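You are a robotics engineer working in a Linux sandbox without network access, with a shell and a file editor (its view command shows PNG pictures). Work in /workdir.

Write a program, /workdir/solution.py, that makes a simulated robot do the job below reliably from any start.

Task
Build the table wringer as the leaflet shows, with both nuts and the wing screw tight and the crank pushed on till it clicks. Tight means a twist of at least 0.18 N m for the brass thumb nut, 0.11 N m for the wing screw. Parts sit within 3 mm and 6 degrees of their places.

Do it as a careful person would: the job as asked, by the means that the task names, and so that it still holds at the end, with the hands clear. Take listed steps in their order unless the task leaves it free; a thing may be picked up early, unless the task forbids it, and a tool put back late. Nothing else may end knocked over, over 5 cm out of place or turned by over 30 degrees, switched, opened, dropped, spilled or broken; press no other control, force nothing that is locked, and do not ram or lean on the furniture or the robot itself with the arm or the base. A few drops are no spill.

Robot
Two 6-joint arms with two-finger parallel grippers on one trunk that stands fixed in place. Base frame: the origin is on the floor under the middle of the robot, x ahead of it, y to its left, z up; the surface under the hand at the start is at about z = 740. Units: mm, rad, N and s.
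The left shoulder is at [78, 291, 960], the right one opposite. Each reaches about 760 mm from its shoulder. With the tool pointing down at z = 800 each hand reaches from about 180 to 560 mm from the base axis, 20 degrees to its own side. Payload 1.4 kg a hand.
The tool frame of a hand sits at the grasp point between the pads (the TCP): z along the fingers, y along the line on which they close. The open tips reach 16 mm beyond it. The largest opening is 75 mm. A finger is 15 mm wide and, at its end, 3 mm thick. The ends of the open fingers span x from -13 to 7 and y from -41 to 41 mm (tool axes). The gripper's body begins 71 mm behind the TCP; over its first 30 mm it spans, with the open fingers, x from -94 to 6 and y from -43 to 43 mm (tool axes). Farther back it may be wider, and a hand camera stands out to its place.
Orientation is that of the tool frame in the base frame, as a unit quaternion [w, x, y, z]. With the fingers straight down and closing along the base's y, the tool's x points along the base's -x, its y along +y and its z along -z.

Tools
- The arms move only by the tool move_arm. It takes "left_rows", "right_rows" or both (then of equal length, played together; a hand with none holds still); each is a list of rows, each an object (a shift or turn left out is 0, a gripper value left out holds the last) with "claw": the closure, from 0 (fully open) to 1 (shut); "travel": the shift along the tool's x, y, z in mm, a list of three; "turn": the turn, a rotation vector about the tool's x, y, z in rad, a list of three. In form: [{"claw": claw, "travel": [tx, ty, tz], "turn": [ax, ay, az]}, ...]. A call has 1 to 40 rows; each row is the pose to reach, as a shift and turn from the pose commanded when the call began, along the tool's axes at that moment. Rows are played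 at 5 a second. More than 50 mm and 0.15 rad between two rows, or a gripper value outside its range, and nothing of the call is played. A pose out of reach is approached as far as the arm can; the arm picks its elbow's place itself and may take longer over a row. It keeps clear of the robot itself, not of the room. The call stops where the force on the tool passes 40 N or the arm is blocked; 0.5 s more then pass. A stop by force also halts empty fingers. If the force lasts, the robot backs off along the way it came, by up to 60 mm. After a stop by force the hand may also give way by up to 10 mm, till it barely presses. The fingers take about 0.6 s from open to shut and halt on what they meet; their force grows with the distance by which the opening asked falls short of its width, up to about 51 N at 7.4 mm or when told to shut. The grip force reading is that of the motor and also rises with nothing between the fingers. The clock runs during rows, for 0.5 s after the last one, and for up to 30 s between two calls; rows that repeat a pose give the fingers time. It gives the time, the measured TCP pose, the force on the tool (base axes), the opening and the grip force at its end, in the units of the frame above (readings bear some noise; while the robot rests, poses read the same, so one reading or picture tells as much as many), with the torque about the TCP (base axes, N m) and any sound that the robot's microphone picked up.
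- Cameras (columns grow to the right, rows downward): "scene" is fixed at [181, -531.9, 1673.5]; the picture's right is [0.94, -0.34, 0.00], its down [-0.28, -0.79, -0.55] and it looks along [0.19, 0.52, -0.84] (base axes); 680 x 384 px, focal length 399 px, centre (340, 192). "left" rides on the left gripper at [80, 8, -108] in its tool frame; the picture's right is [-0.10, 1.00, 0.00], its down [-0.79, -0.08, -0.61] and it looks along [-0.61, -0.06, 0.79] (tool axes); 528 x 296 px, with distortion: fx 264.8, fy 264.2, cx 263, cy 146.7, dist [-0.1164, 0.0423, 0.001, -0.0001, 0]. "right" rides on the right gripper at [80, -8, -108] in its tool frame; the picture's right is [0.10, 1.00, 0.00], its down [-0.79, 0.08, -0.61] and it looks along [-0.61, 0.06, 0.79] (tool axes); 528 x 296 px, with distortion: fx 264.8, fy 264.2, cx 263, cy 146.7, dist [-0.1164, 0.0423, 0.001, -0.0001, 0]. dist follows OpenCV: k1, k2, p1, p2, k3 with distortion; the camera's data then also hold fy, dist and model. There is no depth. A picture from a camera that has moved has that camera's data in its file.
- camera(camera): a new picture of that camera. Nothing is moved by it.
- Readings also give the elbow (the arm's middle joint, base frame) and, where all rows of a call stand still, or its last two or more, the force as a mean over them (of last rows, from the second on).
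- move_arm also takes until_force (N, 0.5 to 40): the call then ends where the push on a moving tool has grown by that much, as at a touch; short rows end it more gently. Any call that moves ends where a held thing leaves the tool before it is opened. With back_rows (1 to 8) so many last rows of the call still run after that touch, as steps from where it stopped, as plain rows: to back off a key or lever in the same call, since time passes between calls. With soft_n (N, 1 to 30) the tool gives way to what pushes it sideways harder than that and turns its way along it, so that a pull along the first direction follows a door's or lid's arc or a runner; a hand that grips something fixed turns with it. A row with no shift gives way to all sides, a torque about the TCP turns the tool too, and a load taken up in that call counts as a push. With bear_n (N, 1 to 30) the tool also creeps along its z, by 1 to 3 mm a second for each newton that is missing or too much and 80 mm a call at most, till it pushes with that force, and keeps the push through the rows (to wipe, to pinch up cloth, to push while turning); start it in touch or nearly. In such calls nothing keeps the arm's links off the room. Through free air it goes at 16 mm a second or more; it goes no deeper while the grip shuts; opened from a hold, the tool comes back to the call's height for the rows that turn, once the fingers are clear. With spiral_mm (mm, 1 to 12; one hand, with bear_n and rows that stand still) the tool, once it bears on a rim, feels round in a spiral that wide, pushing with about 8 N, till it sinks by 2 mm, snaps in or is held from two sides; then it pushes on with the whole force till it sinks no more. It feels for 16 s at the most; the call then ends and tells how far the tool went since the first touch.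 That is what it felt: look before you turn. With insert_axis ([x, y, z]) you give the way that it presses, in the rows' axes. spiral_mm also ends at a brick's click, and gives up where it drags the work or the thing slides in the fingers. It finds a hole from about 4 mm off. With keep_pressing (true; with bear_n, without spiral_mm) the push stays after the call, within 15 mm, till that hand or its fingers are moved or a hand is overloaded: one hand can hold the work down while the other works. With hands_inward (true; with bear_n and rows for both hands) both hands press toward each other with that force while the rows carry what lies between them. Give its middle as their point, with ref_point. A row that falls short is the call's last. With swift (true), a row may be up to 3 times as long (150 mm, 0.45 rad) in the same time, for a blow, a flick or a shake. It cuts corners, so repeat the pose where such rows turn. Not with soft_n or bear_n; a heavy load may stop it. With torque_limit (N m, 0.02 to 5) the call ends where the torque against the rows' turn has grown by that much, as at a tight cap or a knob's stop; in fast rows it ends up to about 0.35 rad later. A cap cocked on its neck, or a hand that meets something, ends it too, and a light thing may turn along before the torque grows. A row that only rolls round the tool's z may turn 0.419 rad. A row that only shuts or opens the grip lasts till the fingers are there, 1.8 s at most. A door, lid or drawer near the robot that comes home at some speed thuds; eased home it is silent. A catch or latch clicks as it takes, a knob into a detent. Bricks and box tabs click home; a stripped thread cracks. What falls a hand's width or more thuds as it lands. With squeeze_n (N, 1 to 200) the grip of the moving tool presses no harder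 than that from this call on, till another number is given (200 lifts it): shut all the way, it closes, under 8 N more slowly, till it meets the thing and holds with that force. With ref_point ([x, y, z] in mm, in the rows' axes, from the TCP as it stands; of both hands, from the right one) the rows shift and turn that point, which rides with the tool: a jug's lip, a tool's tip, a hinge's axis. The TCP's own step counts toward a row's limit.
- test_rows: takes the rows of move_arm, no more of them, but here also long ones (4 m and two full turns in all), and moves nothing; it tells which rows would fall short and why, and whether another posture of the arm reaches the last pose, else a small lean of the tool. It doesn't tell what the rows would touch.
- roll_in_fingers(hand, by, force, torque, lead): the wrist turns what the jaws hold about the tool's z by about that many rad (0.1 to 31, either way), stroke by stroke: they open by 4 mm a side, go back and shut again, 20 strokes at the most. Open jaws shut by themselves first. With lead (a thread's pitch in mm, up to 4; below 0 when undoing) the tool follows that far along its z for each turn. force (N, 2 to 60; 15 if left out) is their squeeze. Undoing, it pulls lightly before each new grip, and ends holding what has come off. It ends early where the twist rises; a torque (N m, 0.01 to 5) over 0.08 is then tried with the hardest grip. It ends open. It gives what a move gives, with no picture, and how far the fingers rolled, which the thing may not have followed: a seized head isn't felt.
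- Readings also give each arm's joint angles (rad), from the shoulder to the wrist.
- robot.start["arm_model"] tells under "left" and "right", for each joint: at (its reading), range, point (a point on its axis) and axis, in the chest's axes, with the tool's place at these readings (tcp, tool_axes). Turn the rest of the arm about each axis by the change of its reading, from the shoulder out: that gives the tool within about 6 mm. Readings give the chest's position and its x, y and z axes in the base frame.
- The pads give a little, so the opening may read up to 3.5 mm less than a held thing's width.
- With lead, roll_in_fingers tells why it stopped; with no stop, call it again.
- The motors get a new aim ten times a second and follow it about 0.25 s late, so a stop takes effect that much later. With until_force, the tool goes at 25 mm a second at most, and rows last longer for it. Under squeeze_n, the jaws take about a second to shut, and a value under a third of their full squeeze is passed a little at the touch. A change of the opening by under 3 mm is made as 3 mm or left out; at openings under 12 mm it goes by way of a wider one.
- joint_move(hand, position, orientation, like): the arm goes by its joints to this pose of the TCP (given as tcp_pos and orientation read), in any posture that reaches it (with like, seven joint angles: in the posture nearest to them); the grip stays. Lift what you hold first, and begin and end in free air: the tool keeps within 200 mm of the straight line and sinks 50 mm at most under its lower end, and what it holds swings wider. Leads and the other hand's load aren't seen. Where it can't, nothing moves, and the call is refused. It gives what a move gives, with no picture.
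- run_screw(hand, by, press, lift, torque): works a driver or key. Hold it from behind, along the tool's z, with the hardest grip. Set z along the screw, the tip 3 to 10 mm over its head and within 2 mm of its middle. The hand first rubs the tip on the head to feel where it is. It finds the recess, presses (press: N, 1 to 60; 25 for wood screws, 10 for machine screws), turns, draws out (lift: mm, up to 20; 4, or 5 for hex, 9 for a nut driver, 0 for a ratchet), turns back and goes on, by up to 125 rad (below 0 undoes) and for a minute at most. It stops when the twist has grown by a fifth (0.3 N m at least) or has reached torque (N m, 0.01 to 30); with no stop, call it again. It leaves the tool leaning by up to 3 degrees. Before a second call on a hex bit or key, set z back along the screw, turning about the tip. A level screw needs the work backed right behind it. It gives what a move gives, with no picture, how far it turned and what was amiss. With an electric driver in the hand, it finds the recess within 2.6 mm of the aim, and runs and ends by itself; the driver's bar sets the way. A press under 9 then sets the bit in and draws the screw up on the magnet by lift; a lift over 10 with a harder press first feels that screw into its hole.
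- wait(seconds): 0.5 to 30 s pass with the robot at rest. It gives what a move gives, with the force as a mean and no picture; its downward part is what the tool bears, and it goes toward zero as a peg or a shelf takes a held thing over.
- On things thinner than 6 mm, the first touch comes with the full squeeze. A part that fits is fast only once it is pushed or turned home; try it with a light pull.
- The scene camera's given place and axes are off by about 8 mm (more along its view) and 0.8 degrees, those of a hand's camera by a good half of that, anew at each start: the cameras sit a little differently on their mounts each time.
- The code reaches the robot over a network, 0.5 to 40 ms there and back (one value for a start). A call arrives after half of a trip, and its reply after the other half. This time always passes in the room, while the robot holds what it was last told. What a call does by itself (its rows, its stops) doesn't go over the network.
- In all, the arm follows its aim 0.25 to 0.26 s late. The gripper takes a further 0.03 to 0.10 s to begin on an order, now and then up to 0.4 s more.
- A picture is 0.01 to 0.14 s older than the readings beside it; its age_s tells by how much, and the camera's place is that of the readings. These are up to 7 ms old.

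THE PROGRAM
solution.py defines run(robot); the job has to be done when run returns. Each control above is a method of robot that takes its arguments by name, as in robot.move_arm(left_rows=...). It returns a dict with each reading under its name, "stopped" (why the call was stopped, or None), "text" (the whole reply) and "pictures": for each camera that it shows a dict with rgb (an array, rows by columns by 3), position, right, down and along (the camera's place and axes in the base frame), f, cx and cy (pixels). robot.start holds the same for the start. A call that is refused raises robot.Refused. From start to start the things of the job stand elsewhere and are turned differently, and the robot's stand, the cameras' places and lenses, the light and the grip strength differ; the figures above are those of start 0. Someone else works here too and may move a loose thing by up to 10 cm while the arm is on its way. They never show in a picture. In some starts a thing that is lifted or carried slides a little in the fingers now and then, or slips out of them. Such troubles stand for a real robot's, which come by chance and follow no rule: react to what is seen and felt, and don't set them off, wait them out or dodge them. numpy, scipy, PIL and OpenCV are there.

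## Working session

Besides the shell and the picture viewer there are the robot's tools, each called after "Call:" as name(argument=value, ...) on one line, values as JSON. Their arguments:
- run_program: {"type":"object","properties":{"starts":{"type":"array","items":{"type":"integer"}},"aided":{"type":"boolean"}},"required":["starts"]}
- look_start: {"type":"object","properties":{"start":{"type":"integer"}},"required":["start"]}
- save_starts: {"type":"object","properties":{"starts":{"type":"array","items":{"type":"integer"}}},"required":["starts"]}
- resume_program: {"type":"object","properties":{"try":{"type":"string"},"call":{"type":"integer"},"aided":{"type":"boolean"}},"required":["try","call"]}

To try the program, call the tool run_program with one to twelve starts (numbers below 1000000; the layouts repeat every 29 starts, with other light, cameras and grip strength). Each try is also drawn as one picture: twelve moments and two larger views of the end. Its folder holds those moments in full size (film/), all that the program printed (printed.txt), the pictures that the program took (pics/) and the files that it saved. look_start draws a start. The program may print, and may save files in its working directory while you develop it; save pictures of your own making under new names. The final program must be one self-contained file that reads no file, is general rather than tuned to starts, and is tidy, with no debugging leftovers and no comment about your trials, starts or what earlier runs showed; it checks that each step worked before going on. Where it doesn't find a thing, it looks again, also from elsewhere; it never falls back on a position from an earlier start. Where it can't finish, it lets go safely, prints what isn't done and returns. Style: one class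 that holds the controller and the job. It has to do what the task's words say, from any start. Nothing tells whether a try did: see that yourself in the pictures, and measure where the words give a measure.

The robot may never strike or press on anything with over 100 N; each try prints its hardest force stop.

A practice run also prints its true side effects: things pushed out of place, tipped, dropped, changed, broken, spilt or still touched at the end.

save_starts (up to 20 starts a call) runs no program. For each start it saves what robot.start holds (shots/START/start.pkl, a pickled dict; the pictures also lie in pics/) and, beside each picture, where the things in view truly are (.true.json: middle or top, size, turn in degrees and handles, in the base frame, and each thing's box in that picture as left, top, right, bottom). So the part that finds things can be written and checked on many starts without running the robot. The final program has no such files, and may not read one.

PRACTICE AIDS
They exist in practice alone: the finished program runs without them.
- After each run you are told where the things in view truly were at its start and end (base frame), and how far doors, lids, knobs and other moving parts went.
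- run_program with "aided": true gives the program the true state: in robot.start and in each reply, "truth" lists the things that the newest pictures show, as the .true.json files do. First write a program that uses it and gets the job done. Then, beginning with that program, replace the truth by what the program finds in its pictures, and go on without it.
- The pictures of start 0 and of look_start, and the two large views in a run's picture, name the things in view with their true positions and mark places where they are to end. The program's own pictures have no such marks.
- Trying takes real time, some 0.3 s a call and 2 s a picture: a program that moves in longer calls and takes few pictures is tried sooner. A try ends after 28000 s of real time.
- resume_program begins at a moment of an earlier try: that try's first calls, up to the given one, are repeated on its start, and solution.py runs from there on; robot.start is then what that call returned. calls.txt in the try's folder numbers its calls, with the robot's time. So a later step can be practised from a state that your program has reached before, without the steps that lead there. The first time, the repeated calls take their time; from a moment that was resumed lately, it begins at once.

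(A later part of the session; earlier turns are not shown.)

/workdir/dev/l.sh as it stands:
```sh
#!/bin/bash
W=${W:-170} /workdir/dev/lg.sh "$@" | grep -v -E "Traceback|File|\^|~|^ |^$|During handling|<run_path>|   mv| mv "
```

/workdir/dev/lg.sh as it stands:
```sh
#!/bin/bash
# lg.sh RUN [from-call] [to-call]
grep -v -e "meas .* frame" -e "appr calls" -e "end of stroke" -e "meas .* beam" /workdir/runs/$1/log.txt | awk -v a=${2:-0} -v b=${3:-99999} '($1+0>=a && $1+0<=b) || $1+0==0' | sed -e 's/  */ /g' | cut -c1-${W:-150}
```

```bash
cd /workdir; for r in 307 336 312 313 314; do echo == $r; W=175 dev/l.sh 053_start$r | grep -v "PLAN \(pan\|wooden\)" | sed -n '/TOPPLE/,$p' | grep -v "meas.*frame\|walks" | head -$( [ $r = 312 -o $r = 313 ] && echo 48 || echo 22); done
```

```text
== 307
461 865s TOPPLE 2.5
464 874s meas 464 spring share 0.97 n 153 sur 0 [-0.2 -0.1 -0.6] [-0. -0.1 0. ]
466 878s shut 11.5 [-5.1, -0.3, 2.5]
468 880s load 468 spring share 1.00 n 66 w 11.5 [-0.1 0. -0.6] [ 0. 2.3 -0.2]
472 888s RECOVER
476 895s meas 474 spring share 0.89 n 245 sur 1 [ 1. 0.5 -2. ] [-0.1 0.1 -0. ]
476 895s meas 476 spring share 0.91 n 261 sur 4 [-0.7 0.7 2.3] [-0.1 0.1 -0.1]
476 895s FOUND AS [0. 1. 0.] [ 520.1 -381.4 746. ]
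476 895s INSTALL spring [ 0. 0. 145.]
476 895s PLAN spring right cost 2.9 tilt 30 zz 0.0>1.00 at [-1. -4.7 19.3] [ 520.1 -381.4 746. ] -> [446.1 225. 885. ] cpu 0.0
479 902s meas 479 spring share 0.52 n 126 sur 0 BAD [ 0.8 -0.2 -0.3] [-0. -0.4 0. ]
479 902s meas 479 spring share 0.52 n 123 sur 0 BAD [ 1.1 -0.1 -0.3] [-0. -0.4 0. ]
481 907s meas 481 spring share 0.98 n 262 sur 2 [-0.7 1.4 0.5] [-0.1 0.3 -0.2]
486 918s shut 3.4 [-2.4, 0.8, 3.9]
488 920s load 488 spring share 0.56 n 57 w 3.4 [ 0. -0. 0.] [0. 0. 0.]
490 926s load 490 spring share 0.63 n 58 w 3.4 [-0.5 -0. 0.1] [ 0.3 -1.2 -0.3]
496 933s load 496 spring share 0.65 n 58 w 3.4 [-0.4 -0. 0.1] [ 0.3 -1.2 -0.3]
502 939s creep to 25.0 True 0.8,-0.2,39.0 -0.1,-0.0,34.2 0.1,-0.9,32.1 0.3,-0.2,28.3 0.2,-0.2,26.5 0.4,0.2,25.5 F [-9.4, -6.8, 4.3]
506 943s creep to -1.0 True 0.6,0.2,4.6 -2.3,0.2,3.4 -0.5,-0.1,0.1 -0.5,-0.3,-0.2 F [1.6, 2.4, 2.2]
509 954s ARRIVAL right [ 6.1 -3.8 -4. ]
511 958s GAUGE 511 spring [ 1.6 -0.6 -0.9] True 0.90/195 [ 0.1 0.4 -179.9]
511 958s CK spring cpu 755 rss 421
== 336
426 828s TOPPLE 2.5
429 837s meas 429 spring share 0.99 n 153 sur 1 [ 1. 0.2 -1.1] [-0. -0.1 0. ]
432 842s shut 11.6 [-0.2, 0.3, 2.7]
434 844s load 434 spring share 1.00 n 65 w 11.6 [-0.2 0. -1.1] [-0.3 0.3 -0.4]
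438 853s RECOVER
443 865s meas 440 spring share 0.72 n 276 sur 0 [ 0.1 0.1 -0.6] [-0. -0.1 -0. ]
443 865s meas 443 spring share 0.73 n 262 sur 1 [-0.2 0.3 0.6] [-0.1 0.1 0. ]
443 865s FOUND AS [0. 1. 0.] [ 516.4 -388.7 746. ]
443 865s INSTALL spring [ 0. 0. 145.]
443 865s PLAN spring right cost 3.1 tilt 30 zz 0.0>1.00 at [-1. -4.7 19.3] [ 516.4 -388.7 746. ] -> [383.1 216.9 885. ] cpu 0.0
446 872s meas 446 spring share 0.67 n 142 sur 2 [ 1.2 -1. 2.2] [-0.1 0.3 0.2]
449 877s shut 3.5 [-6.2, 1.1, 2.9]
451 880s load 451 spring share 0.50 n 58 w 3.5 [-0. 0. -0.] [0. 0. 0.]
453 886s load 453 spring share 0.48 n 58 w 3.5 [-0. 0. -0.] [0. 0. 0.]
458 892s load 458 spring share 0.50 n 58 w 3.5 [-0. 0. -0.] [0. 0. 0.]
465 899s creep to 25.0 True -0.4,-0.1,44.9 -0.1,0.0,36.1 0.2,-0.2,33.7 0.2,0.5,31.1 -0.1,0.2,28.4 -0.0,0.7,25.4 F [-8.3, -6.4, 3.8]
469 903s creep to -1.0 True 1.4,-0.9,4.3 0.4,-0.4,2.8 -0.7,0.1,1.3 -0.7,-0.3,-0.1 F [-7.6, -5.7, 4.9]
473 910s GAUGE 473 spring [ 2.5 -0.7 -2.9] True 0.98/188 [ 2.4 0.2 179.7]
473 910s CK spring cpu 1034 rss 394
473 910s INSTALL beam [ 0. 0. 176.]
473 910s PLAN beam left cost 2.1 tilt 10 zz 1.0>1.00 at [ 0.3 0. 10. ] [381.6 434.7 740. ] -> [382.9 216.7 916. ] cpu 0.1
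480 925s shut 53.9 [-0.2, 0.6, 4.3]
== 312
44 56s TOPPLE 2.5
47 93s meas 47 spring share 0.95 n 157 sur 0 [0.1 1. 0.3] [-0. -0. -0.2]
50 98s shut 11.6 [1.3, 1.0, 3.7]
52 100s load 52 spring share 1.00 n 66 w 11.6 [-0.2 -0.1 -0.5] [-0. 0.1 -0.3]
56 112s RECOVER
60 120s meas 58 spring share 0.93 n 261 sur 1 [0.4 1.5 0.6] [-0. 0.1 -0.1]
60 120s meas 60 spring share 0.74 n 260 sur 3 [ 2.1 -0.2 1.8] [-0.2 0.1 0.1]
63 128s meas 63 wooden roller share 0.67 n 182 sur 2 [-2.1 -1.2 -0.3] [-0. -0. 1.2]
63 128s FOUND AS [0. 1. 0.] [ 428.7 -535.1 746. ]
63 128s PLAN top roller left cost 5.1 tilt 0 zz 1.0>0.86 at [0. 0. 3.] [659.2 342.2 770. ] -> [379.8 67.3 864. ] cpu 1.5
63 128s next_walk cpu 27
63 128s PLAN beam left cost 2.0 tilt 10 zz 1.0>1.00 at [ 0.3 0. 10. ] [329.7 39.6 740. ] -> [340. 480. 740.] cpu 0.1
68 166s shut 53.8 [-2.2, 0.9, 3.3]
70 169s load 70 beam share 0.96 n 170 w 53.8 [ 0.5 0.1 -0.2] [ 0.1 -0.1 0.1]
73 178s load 73 beam share 0.98 n 171 w 53.8 [ 0.7 0.1 -0.4] [ 0.1 -0.3 0.1]
78 185s SWING -1 40 left 15 [-100. -22.2 167.4] [-107.3 107.3 33.8]
83 195s shut 15.8 [1.7, -1.3, 3.0]
91 211s frame [429.7 47.6] -52 miss [ 0.6 -6.6 0. ] [ 0. 0. -0.8]
91 211s CK swing cpu 76 rss 361
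91 211s PLAN top roller left cost 5.2 tilt 0 zz 1.0>0.86 at [0. 0. 3.] [659.2 342.2 770. ] -> [375.2 63.5 864. ] cpu 1.4
91 211s next_walk cpu 15
91 211s SWING -1 -25 left 15 [-100. 13.9 168.5] [-116.4 116.4 20.5]
96 233s shut 15.8 [-4.8, 2.8, -0.4]
104 248s frame [462.1 88.8] -76 miss [ 1.3 -2.6 0. ] [0. 0. 0.5]
104 248s CK swing cpu 91 rss 361
104 248s PLAN top roller left cost 5.3 tilt 0 zz 1.0>0.86 at [0. 0. 3.] [659.2 342.2 770. ] -> [373.2 60.9 864. ] cpu 1.4
104 248s next_walk cpu 15
104 248s SWING 1 -40 right 15 [100. -22.2 167.4] [-107.3 107.3 33.8]
112 280s shut 15.8 [4.1, 3.6, 6.8]
127 316s frame [371. 70.] -116 miss [-7.1 -6. 0. ] [0. 0. 0.5]
127 316s CK swing cpu 108 rss 361
127 316s PLAN top roller left cost 5.4 tilt 0 zz 1.0>0.86 at [0. 0. 3.] [659.2 342.2 770. ] -> [371. 70. 864.] cpu 1.4
127 316s next_walk cpu 15
127 316s PLAN bearing left cost 2.0 tilt 0 zz 1.0>1.00 at [ 0. 0. 15.] [325.4 233.8 740. ] -> [400. 300. 740.] cpu 0.0
131 339s meas 131 bearing share 0.88 n 132 sur 0 [ 0.2 -0.5 -0.2] [-0. 0. -0.1]
133 343s shut 24.8 [4.1, 0.2, 2.1]
135 345s load 135 bearing share 0.92 n 113 w 24.8 [0. 0. 0.2] [ 0.2 -2.2 -0. ]
137 349s load 137 bearing share 0.93 n 114 w 24.8 [-0.5 0. 0.3] [ 0.1 -0.8 -0.1]
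142 356s meas 142 bearing share 0.94 n 130 sur 0 [-1. -0.1 0.1] [-0. 0. -0.3]
142 356s CK placed cpu 124 rss 361
142 356s INSTALL bearing [100. 0. 58.]
142 356s PLAN bearing left cost 2.7 tilt 20 zz 1.0>1.00 at [ 0. 0. 15.] [400.1 299.2 740. ] -> [ 370. -120. 740.] cpu 0.6
142 356s PLAN bearing right cost 4.3 tilt -30 zz 1.0>1.00 at [ 0. 0. 15.] [ 370. -120. 740.] -> [327.3 -19.8 858. ] cpu 0.6
145 361s meas 145 bearing share 0.92 n 139 sur 0 [ 0.1 -0.4 -0.5] [0. 0. 0.4]
148 366s shut 24.8 [1.1, -0.8, 3.1]
150 368s load 150 bearing share 0.88 n 106 w 24.8 [-0.1 0. 0.6] [ 0.1 -0.7 -0.3]
153 379s load 153 bearing share 0.78 n 116 w 24.4 [1.6 0. 2.4] [ 0. -0.7 0.1]
158 387s meas 158 bearing share 0.94 n 156 sur 1 [ 0.2 -0.2 1.5] [-0.2 0.1 -0.2]
== 313
417 805s TOPPLE 2.5
421 814s meas 421 spring share 1.00 n 156 sur 1 [-0.3 0.9 -0.6] [-0. -0. -0.1]
423 818s shut 11.4 [-3.1, -0.6, 3.0]
425 820s load 425 spring share 1.00 n 65 w 11.4 [ 0. -0.1 0.3] [0.4 1.4 0.1]
429 829s RECOVER
433 837s meas 431 spring share 0.53 n 225 sur 0 BAD [-0.2 0.3 1.4] [0. 0.7 0. ]
433 837s meas 433 spring share 0.46 n 276 sur 0 BAD [-0. -0.5 -0.1] [-0. -0.1 0. ]
437 854s meas 435 spring share 0.36 n 138 sur 0 BAD [-0.4 -0. -0.5] [-0. 1.1 -0. ]
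437 854s meas 437 spring share 0.52 n 266 sur 0 BAD [-0. 0.2 -0.1] [ 0. 0. -0.]
441 870s meas 439 spring share 0.73 n 189 sur 0 [ 1.5 0.3 -0.5] [-0. 0.5 -0. ]
441 870s meas 441 spring share 0.70 n 264 sur 2 BAD [-0.6 0.2 0.5] [-0.1 -0.3 -0.1]
441 870s FOUND AS [0. 1. 0.] [ 336.1 -326.4 746. ]
441 870s INSTALL spring [ 0. 0. 145.]
441 870s PLAN spring right cost 4.1 tilt 30 zz 0.0>1.00 at [-1. -4.7 19.3] [ 336.1 -326.4 746. ] -> [326.5 186.7 885. ] cpu 0.0
444 878s meas 444 spring share 0.50 n 137 sur 1 BAD [-0.7 0.1 1.8] [-0. -0.2 -0. ]
444 878s meas 444 spring share 0.50 n 137 sur 0 BAD [-0.8 0. 1.8] [-0. -0.2 -0. ]
447 884s meas 447 spring share 0.56 n 228 sur 1 BAD [-2.4 -1. 0.4] [-0. -0.6 0.1]
447 884s meas 447 spring share 0.55 n 226 sur 1 [-2.5 -1. 0.4] [-0. -0.6 0.1]
452 896s shut 3.4 [-1.7, 0.1, 2.1]
454 898s load 454 spring share 0.39 n 57 w 3.4 [-0. 0. -0.] [0. 0. 0.]
456 900s load 456 spring share 0.39 n 57 w 3.4 [-0. 0. -0.] [0. 0. 0.]
456 900s SETBACK the spring can't be made out in the fingers
456 900s RECOVER
458 902s load 458 spring share 0.36 n 58 w 3.4 [-0. 0. -0.] [0. 0. 0.]
463 912s meas 463 spring share 0.47 n 88 sur 0 BAD [0. 0. 0.7] [ 0. 0.4 -0. ]
468 924s meas 465 spring share 0.54 n 270 sur 0 BAD [-0.2 -0.3 -0.5] [0. 0.6 0.1]
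468 924s meas 468 spring share 0.62 n 270 sur 0 BAD [-0. -0.5 0. ] [-0.1 -0. 0.1]
468 924s meas 468 spring share 0.32 n 231 sur 1 BAD [ 0.8 -1.2 -0.1] [ 0. -0. -1.7]
468 924s meas 468 spring share 0.85 n 264 sur 0 [ 0. -0. -0.] [-0. 0. 0.]
468 924s INSTALL spring [ 0. 0. 145.]
468 924s PLAN spring right cost 4.1 tilt 30 zz 0.1>1.00 at [-1. -4.7 19.3] [ 336.7 -325.8 744.8] -> [326.4 186.8 885. ] cpu 0.0
472 936s meas 472 spring share 0.54 n 93 sur 1 BAD [ 0.2 -0.1 1.6] [0. 0. 0.]
472 936s meas 472 spring share 0.51 n 107 sur 5 BAD [ 0.3 0.5 -6.1] [-0. 1.5 0.2]
475 942s meas 475 spring share 0.91 n 263 sur 0 [1.7 0.1 0.3] [0. 0.3 0.1]
480 953s shut 3.5 [-3.0, -1.8, 10.0]
482 956s load 482 spring share 0.61 n 57 w 3.4 [-0.3 0. -0.2] [0.1 0. 0.3]
484 962s load 484 spring share 0.61 n 57 w 3.4 [-0.4 -0. -0.1] [ 0.2 -0.4 0.3]
490 968s load 490 spring share 0.56 n 57 w 3.4 [-0.4 -0. -0.1] [ 0.2 -0.4 0.3]
497 975s creep to 25.0 True -0.5,-0.8,40.5 0.2,-0.4,33.7 0.2,-0.1,32.3 -0.0,0.0,30.3 -0.2,0.3,28.3 -0.3,0.2,23.7 F [-7.9, -6.8, 3.2]
500 978s creep to -1.0 False 0.3,-0.1,2.8 0.7,0.9,2.0 0.5,0.3,1.6 F [-4.8, -3.2, 6.8]
505 993s GAUGE 505 spring [2.9 0.2 1.5] True 0.87/210 [-0.2 1.4 0.3]
507 995s GAUGE 507 spring [1.8 1.6 2.7] True 0.87/202 [-0.2 0.6 0.7]
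509 998s GAUGE 509 spring [5.4 3. 4.4] True 0.85/195 [-0.2 1.7 0.4]
513 1010s GAUGE 513 spring [11.3 3. -3.1] True 0.75/172 0.79/200 0.31/230 0.30/234 0.27/226 [ 0. -1. -0.8]
513 1010s SETBACK the spring does not sit in its place
513 1010s INSTALL spring [ 0. 0. 145.]
513 1010s PLAN spring left cost 2.2 tilt 0 zz 1.0>1.00 at [ 0. 0. 16.] [329.2 198. 881.9] -> [326.5 186.6 885. ] cpu 0.1
519 1027s meas 519 spring share 0.98 n 168 sur 3 [-0.4 -3.2 0.2] [-0.1 0. 0.2]
== 314
44 55s TOPPLE 2.5
47 91s meas 47 spring share 0.95 n 100 sur 1 [-1.6 -2. -0.3] [-0. 0. 0.]
49 96s shut 11.4 [2.2, -0.8, 3.0]
51 98s load 51 spring share 1.00 n 71 w 11.4 [-0.3 0.1 -1. ] [-0.2 0.2 0.3]
55 108s RECOVER
60 119s meas 57 spring share 0.70 n 168 sur 1 [ 2.7 1.2 -1.6] [ 0.1 -0.6 0.1]
60 119s meas 60 spring share 0.74 n 264 sur 5 [-2.9 -0.3 1.5] [-0.1 0.4 -0. ]
60 119s FOUND AS [0. 1. 0.] [395.5 593.7 746. ]
60 119s PLAN top roller left cost 3.3 tilt -10 zz 1.0>0.96 at [20.9 -0. -4.9] [581.8 364.2 770. ] -> [405.7 73.7 864. ] cpu 1.7
60 119s next_walk cpu 23
60 119s PLAN beam right cost 2.0 tilt 10 zz 1.0>1.00 at [ 0.3 0. 10. ] [303.1 70.1 740. ] -> [ 520. -420. 740.] cpu 0.1
67 159s shut 54.0 [3.3, 7.1, 4.8]
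69 160s load 69 beam share 0.98 n 168 w 54.0 [ 0.4 -0. 0.2] [0.1 0.1 0.2]
71 167s load 71 beam share 0.99 n 167 w 54.0 [ 0.3 -0. 0.2] [0.1 0.1 0.2]
76 174s SWING 1 45 left 15 [100. 22.2 167.4] [107.3 107.3 -33.8]
83 188s shut 15.9 [3.3, 0.1, 2.8]
91 203s frame [467. 87.2] 127 miss [-6.9 6.3 0. ] [ 0. 0. -0.5]
91 203s CK swing cpu 74 rss 392
91 203s PLAN top roller left cost 3.4 tilt -10 zz 1.0>0.99 at [20.9 -0. -4.9] [581.8 364.2 770. ] -> [337.8 18.6 864. ] cpu 1.7
91 203s next_walk cpu 15
91 203s PLAN screw right cost 4.4 tilt -70 zz 0.0>0.00 at [ 0. 2.8 52.5] [396.8 -63.3 747.8] -> [ 414.9 -184.2 747.8] cpu 0.0
96 230s meas 96 screw share 0.86 n 109 sur 1 [0.5 0.5 0. ] [0. 0.7 3.8]
```

```bash
cd /workdir && W=175 dev/l.sh 053_start302 | grep -v "PLAN \(pan\|wooden\|top\)" | grep -n "collar" | head -30; grep -n "slipped\|left the tool" runs/053_start302/log.txt | head
```

```text
62:188 348s PLAN collar right cost 2.2 tilt 30 zz 1.0>1.00 at [-0.2 0. 10.9] [452.7 85.1 740. ] -> [ 400. -270. 740.] cpu 0.3
63:191 382s meas 191 collar share 0.93 n 76 sur 1 [0.1 1.9 0.4] [ 0.1 -0. 0. ]
65:196 389s load 196 collar share 1.00 n 52 w 18.6 [-0.7 0. 0.4] [-0. 1. 0.]
106:197 395s   > move_arm | stopped in row 23 (right hand): the held thing left the tool; the commanded pose is now the measured one
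```

```bash
cd /workdir; ls; cat mk.sh mkfinal.sh; wc -l src/*.py; cat src/e_parts.py | head -330
```

```text
__pycache__
dev
k0.py
lay.py
mk.sh
mkfinal.sh
pics
runs
shots
solution.py
src
src_043
start0
tmp
tools_up.py
#!/bin/bash
# mk.sh script.py [checkpoints]
cd /workdir; cat src/[a-y]*.py > solution.py; echo >> solution.py; cat dev/hooks.py >> solution.py
S=$1; shift; echo -n "CK=[" >> solution.py; for c in "$@"; do echo -n "'$(ls /workdir/runs/$c*)'," >> solution.py; done; echo "]" >> solution.py
cat $S >> solution.py; python3 -m py_compile solution.py && grep -n "^CK=" solution.py
#!/bin/bash
cd /workdir; cat src/[a-z]*.py > solution.py; python3 -m py_compile solution.py && wc -l solution.py
    30 src/a_head.py
    94 src/b_geometry.py
   134 src/c_arm.py
   125 src/d_shapes.py
   144 src/e_parts.py
   331 src/f_picture.py
   235 src/fz_grips.py
   131 src/g_filter.py
   187 src/h_find.py
   268 src/i_motion.py
   279 src/j_plan.py
   243 src/k_survey.py
   175 src/l_hands.py
   289 src/m_walk.py
   500 src/n_job.py
     4 src/z_run.py
  3169 total
# ---------------------------------------------------------------------------------------------
# The wringer. Its x runs along the rollers to the crank, its front is at -y. The origin of each
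# part is in the middle of its underside; that of a roller, crank or screw is on its axis.

SIGNS = (1, -1)
STUDS = ((100.0, -16.5), (-100.0, 16.5))
PIN_X, PIN_Y = 60.0, 57.6


def frame_shape():
    pieces = [box(-124.6, 115, -69.3, 69.3, 3, 13.6, "green"),
              prism([(-24, 13.6), (24, 13.6), (14, 99.6), (-14, 99.6)], "x", -123, -119.4, "red")]
    for stud in STUDS:
        pieces += [rod(stud, "z", 175.5, 215.8, 3.7, "steel"),
                   rod(stud, "z", 215.8, 219.5, 3.7, "steel", 2.2)]
    for s in SIGNS:
        pieces.append(prism([(-49.3, 13.6), (49.3, 13.6), (26.6, 58), (-26.6, 58)], "x",
                            s * 92.5, s * 107.5, "green"))
        for t in SIGNS:
            pin, tip = (s * PIN_X, t * PIN_Y), 93.3 if t > 0 else 112.3
            post = [(6.9, 58), (26.6, 58), (26.6, 175.5), (10.8, 175.5), (6.9, 169.8)]
            pieces += [prism([(t * y, z) for y, z in post], "x", s * 92.5, s * 107.5, "green"),
                       rod(pin, "z", 13.6, 87.9, 5.6, "green"), rod(pin, "z", 87.9, tip, 4, "steel"),
                       rod(pin, "z", tip, tip + 5.4, 4, "steel", 2.8)]
    return solid(pieces, 4)


def slider_shape(x, y, core, prongs, stuff):
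    """A bearing or pressure block: a core between two flanges, each with two prongs."""
    pieces = [box(-8.95, 8.95, -5.55, 5.55, *core, stuff)]
    for s in SIGNS:
        pieces.append(box(s * 8.95, s * x, -y, y, *core, stuff))
        pieces += [box(s * 8.95, s * x, t * 7.25, t * y, *prongs, stuff) for t in SIGNS]
    return solid(pieces, 1.5)


def pan_shape():
    floor = [(s * x, t * y) for s, t, order in ((1, 1, 1), (-1, 1, -1), (-1, -1, 1), (1, -1, -1))
             for x, y in ((88.8, 45), (84, 49.9))[::order]]
    pieces = [prism(floor, "z", 0, 2, "white")]
    for s in SIGNS:
        for low, high, stuff in ((0, 19.9, "wall"), (19.9, 20, "rim")):
            pieces += [box(-84, 84, s * 47.2, s * 49.9, low, high, stuff),
                       box(s * 86.1, s * 88.8, -45, 45, low, high, stuff)]
    return solid(pieces, 4)


def roller_shape(long_end, stuff):
    return solid([rod((0, 0), "x", -85.4, 85.4, 22, stuff), rod((0, 0), "x", -115.6, -85.4, 6, "steel"),
                  rod((0, 0), "x", 85.4, long_end, 6, "steel")])


def spring_shape():
    bow = ((0, 20.6), (20, 19.2), (45, 13.6), (80, 8.3), (117.8, 8.3))
    pieces = [box(s * 115.3, s * 117.8, -6, 6, 0, 5.8, "blue") for s in SIGNS]
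    pieces += [prism([(s * a, b), (s * c, d), (s * c, d - 2.5), (s * a, b - 2.5)], "y", -6, 6, "blue")
               for s in SIGNS for (a, b), (c, d) in zip(bow, bow[1:])]
    return solid(pieces)


def screw_shape():
    wing = [box(-23.9, 23.9, -2.3, 2.3, 44.13, 59.57, "black"),
            box(-23.9, 23.9, -5.57, 5.57, 47.4, 56.3, "black")]
    wing += [rod((s * 2.3, z), "x", -22.9, 22.9, 3.3, "black") for s in SIGNS for z in (47.4, 56.3)]
    return solid(wing + [rod((0, 0), "z", 40.3, 57.5, 7.8, "black"), rod((0, 0), "z", 2, 40.3, 3.85, "steel"),
                         rod((0, 0), "z", 0, 2, 2.3, "steel", 3.85)], 1.5, rocking=5 * DEG)


def crank_shape():
    return solid([rod((0, 0), "x", 0, 21.4, 11.7, "red"), rod((0, 0), "x", -0.02, 0.01, 6.9, "hole"),
                  box(12.1, 18.7, 9, 65.4, -7.4, 7.4, "red"),
                  rod((60, 0), "x", 18.7, 25.7, 5, "beech", 12), rod((60, 0), "x", 25.7, 66, 12, "beech"),
                  rod((60, 0), "x", 66, 69, 12, "beech", 10.5)], 2)


SHAPES = {
    "frame": frame_shape(),
    "pan": pan_shape(),
    "bearing": slider_shape(12.6, 14, (0, 15.8), (15.8, 21.3), "brass"),
    "wooden roller": roller_shape(137, "beech"),
    "top roller": roller_shape(115.6, "white"),
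    "block": slider_shape(12.4, 13.6, (7.3, 25.9), (0, 7.3), "black"),
    "spring": spring_shape(),
    "beam": solid([box(-114, 114, -27, 27, 0, 16, "red"), rod((0, 0), "z", 16, 20.1, 10.4, "brass"),
                   hole((0, 0), 20.1, 4.45)] + [hole(stud, 16, 4.45) for stud in STUDS]),
    "collar": solid([rod((0, 0), "z", 0, 12, 9.5, "steel"), hole((0, 0), 12, 4.3)], 1.5),
    "nut": solid([rod((0, 0), "z", 5.2, 17, 13.35, "brass"), hole((0, 0), 17, 4.15)], 1.5),
    "screw": screw_shape(),
    "board": solid([box(-80, 80, -25, 25, 0, 12, "wood")]
                   + [hole((s * PIN_X, 0), 12, 4.7) for s in SIGNS]),
    "guide": solid([rod((0, 0), "z", 0, 22, 10.1, "yellow"), hole((0, 0), 22, 4.4)], 1.5),
    "crank": crank_shape(),
    "holder": solid([box(-21.7, 21.7, -21.7, 21.7, 0, 37.5, "wood"), hole((0, 0), 37.5, 4.85)], 2),
    "cradle": solid([box(-82, 82, -72, 72, 0, 8, "wood")]
                    + [box(-75, 75, s * y - 3, s * y + 3, 8, 15, "wood")
                       for s in SIGNS for y in (21, 61)], 4),
    "leaflet": solid([prism([(0, 5), (150, 265), (152, 264), (2, 4)], "y", -211, 211, "paper")], 8),
}
# The front of the robot's own beam, which may hide things from a hand's camera.
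SHELF = solid([box(100, 157, y, y + 80, 800, 843, "black") for y in range(-400, 400, 80)], 40)
# How a thing lies on the table, where it does not stand on its origin; on what else it may lie.
LYING = {"wooden roller": shift(0, 0, 22), "top roller": shift(0, 0, 22), "crank": shift(0, 0, 11.9),
         "screw": shift(0, 40, 7.8) @ spin("x", 90 * DEG)}
SUPPORTS = {"wooden roller": ("cradle", 8), "top roller": ("cradle", 8)}
# Into how many like sectors a turn about the vertical divides; 0 for round things.
FOLDS = {"frame": 1, "wooden roller": 1, "screw": 1, "crank": 1, "leaflet": 1, "holder": 4,
         "collar": 0, "nut": 0, "guide": 0}


def folds_of(kind, pose):
    return FOLDS.get(kind, 2) if abs(pose[2, 2]) > 0.5 else 1


def tipped(kind, axis, degrees):
    """How a thing lies on the table when it has been turned over."""
    turn = spin(axis, degrees * DEG)
    corners = apply(turn, SHAPES[kind].corners)
    return shift(-np.r_[corners.mean(0)[:2], corners[:, 2].min()]) @ turn


# How else a thing may lie after a fall.
FALLEN = {"crank": [LYING["crank"] @ spin("x", np.pi)],
          **{kind: [tipped(kind, "x", 90)] for kind in ("guide", "spring")},
          **{kind: [tipped(kind, "x", 90), tipped(kind, "y", 90), tipped(kind, "x", 180)]
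             for kind in ("bearing", "block")}}


def lying_of(thing):
    """In which of its ways a thing lies on the table."""
    ways = [LYING.get(thing.kind, np.eye(4))] + FALLEN.get(thing.kind, [])
    return min(ways, key=lambda way: abs(way[2, 2] - thing.pose[2, 2]) + abs(
        abs(way[2, 0]) - abs(thing.pose[2, 0])) * (thing.kind != "guide"))


@lru_cache(None)
def skin(kind, step=9):
    """Points spread evenly over a thing."""
    model = SHAPES[kind]
    step = min(model.radius / 3, step)
    points = np.stack(grid(*(np.linspace(a, b, int((b - a) / step) + 2)
                             for a, b in zip(model.low, model.high))), 1)
    return points[abs(distance(model, points) + step / 6) < step / 2]
```

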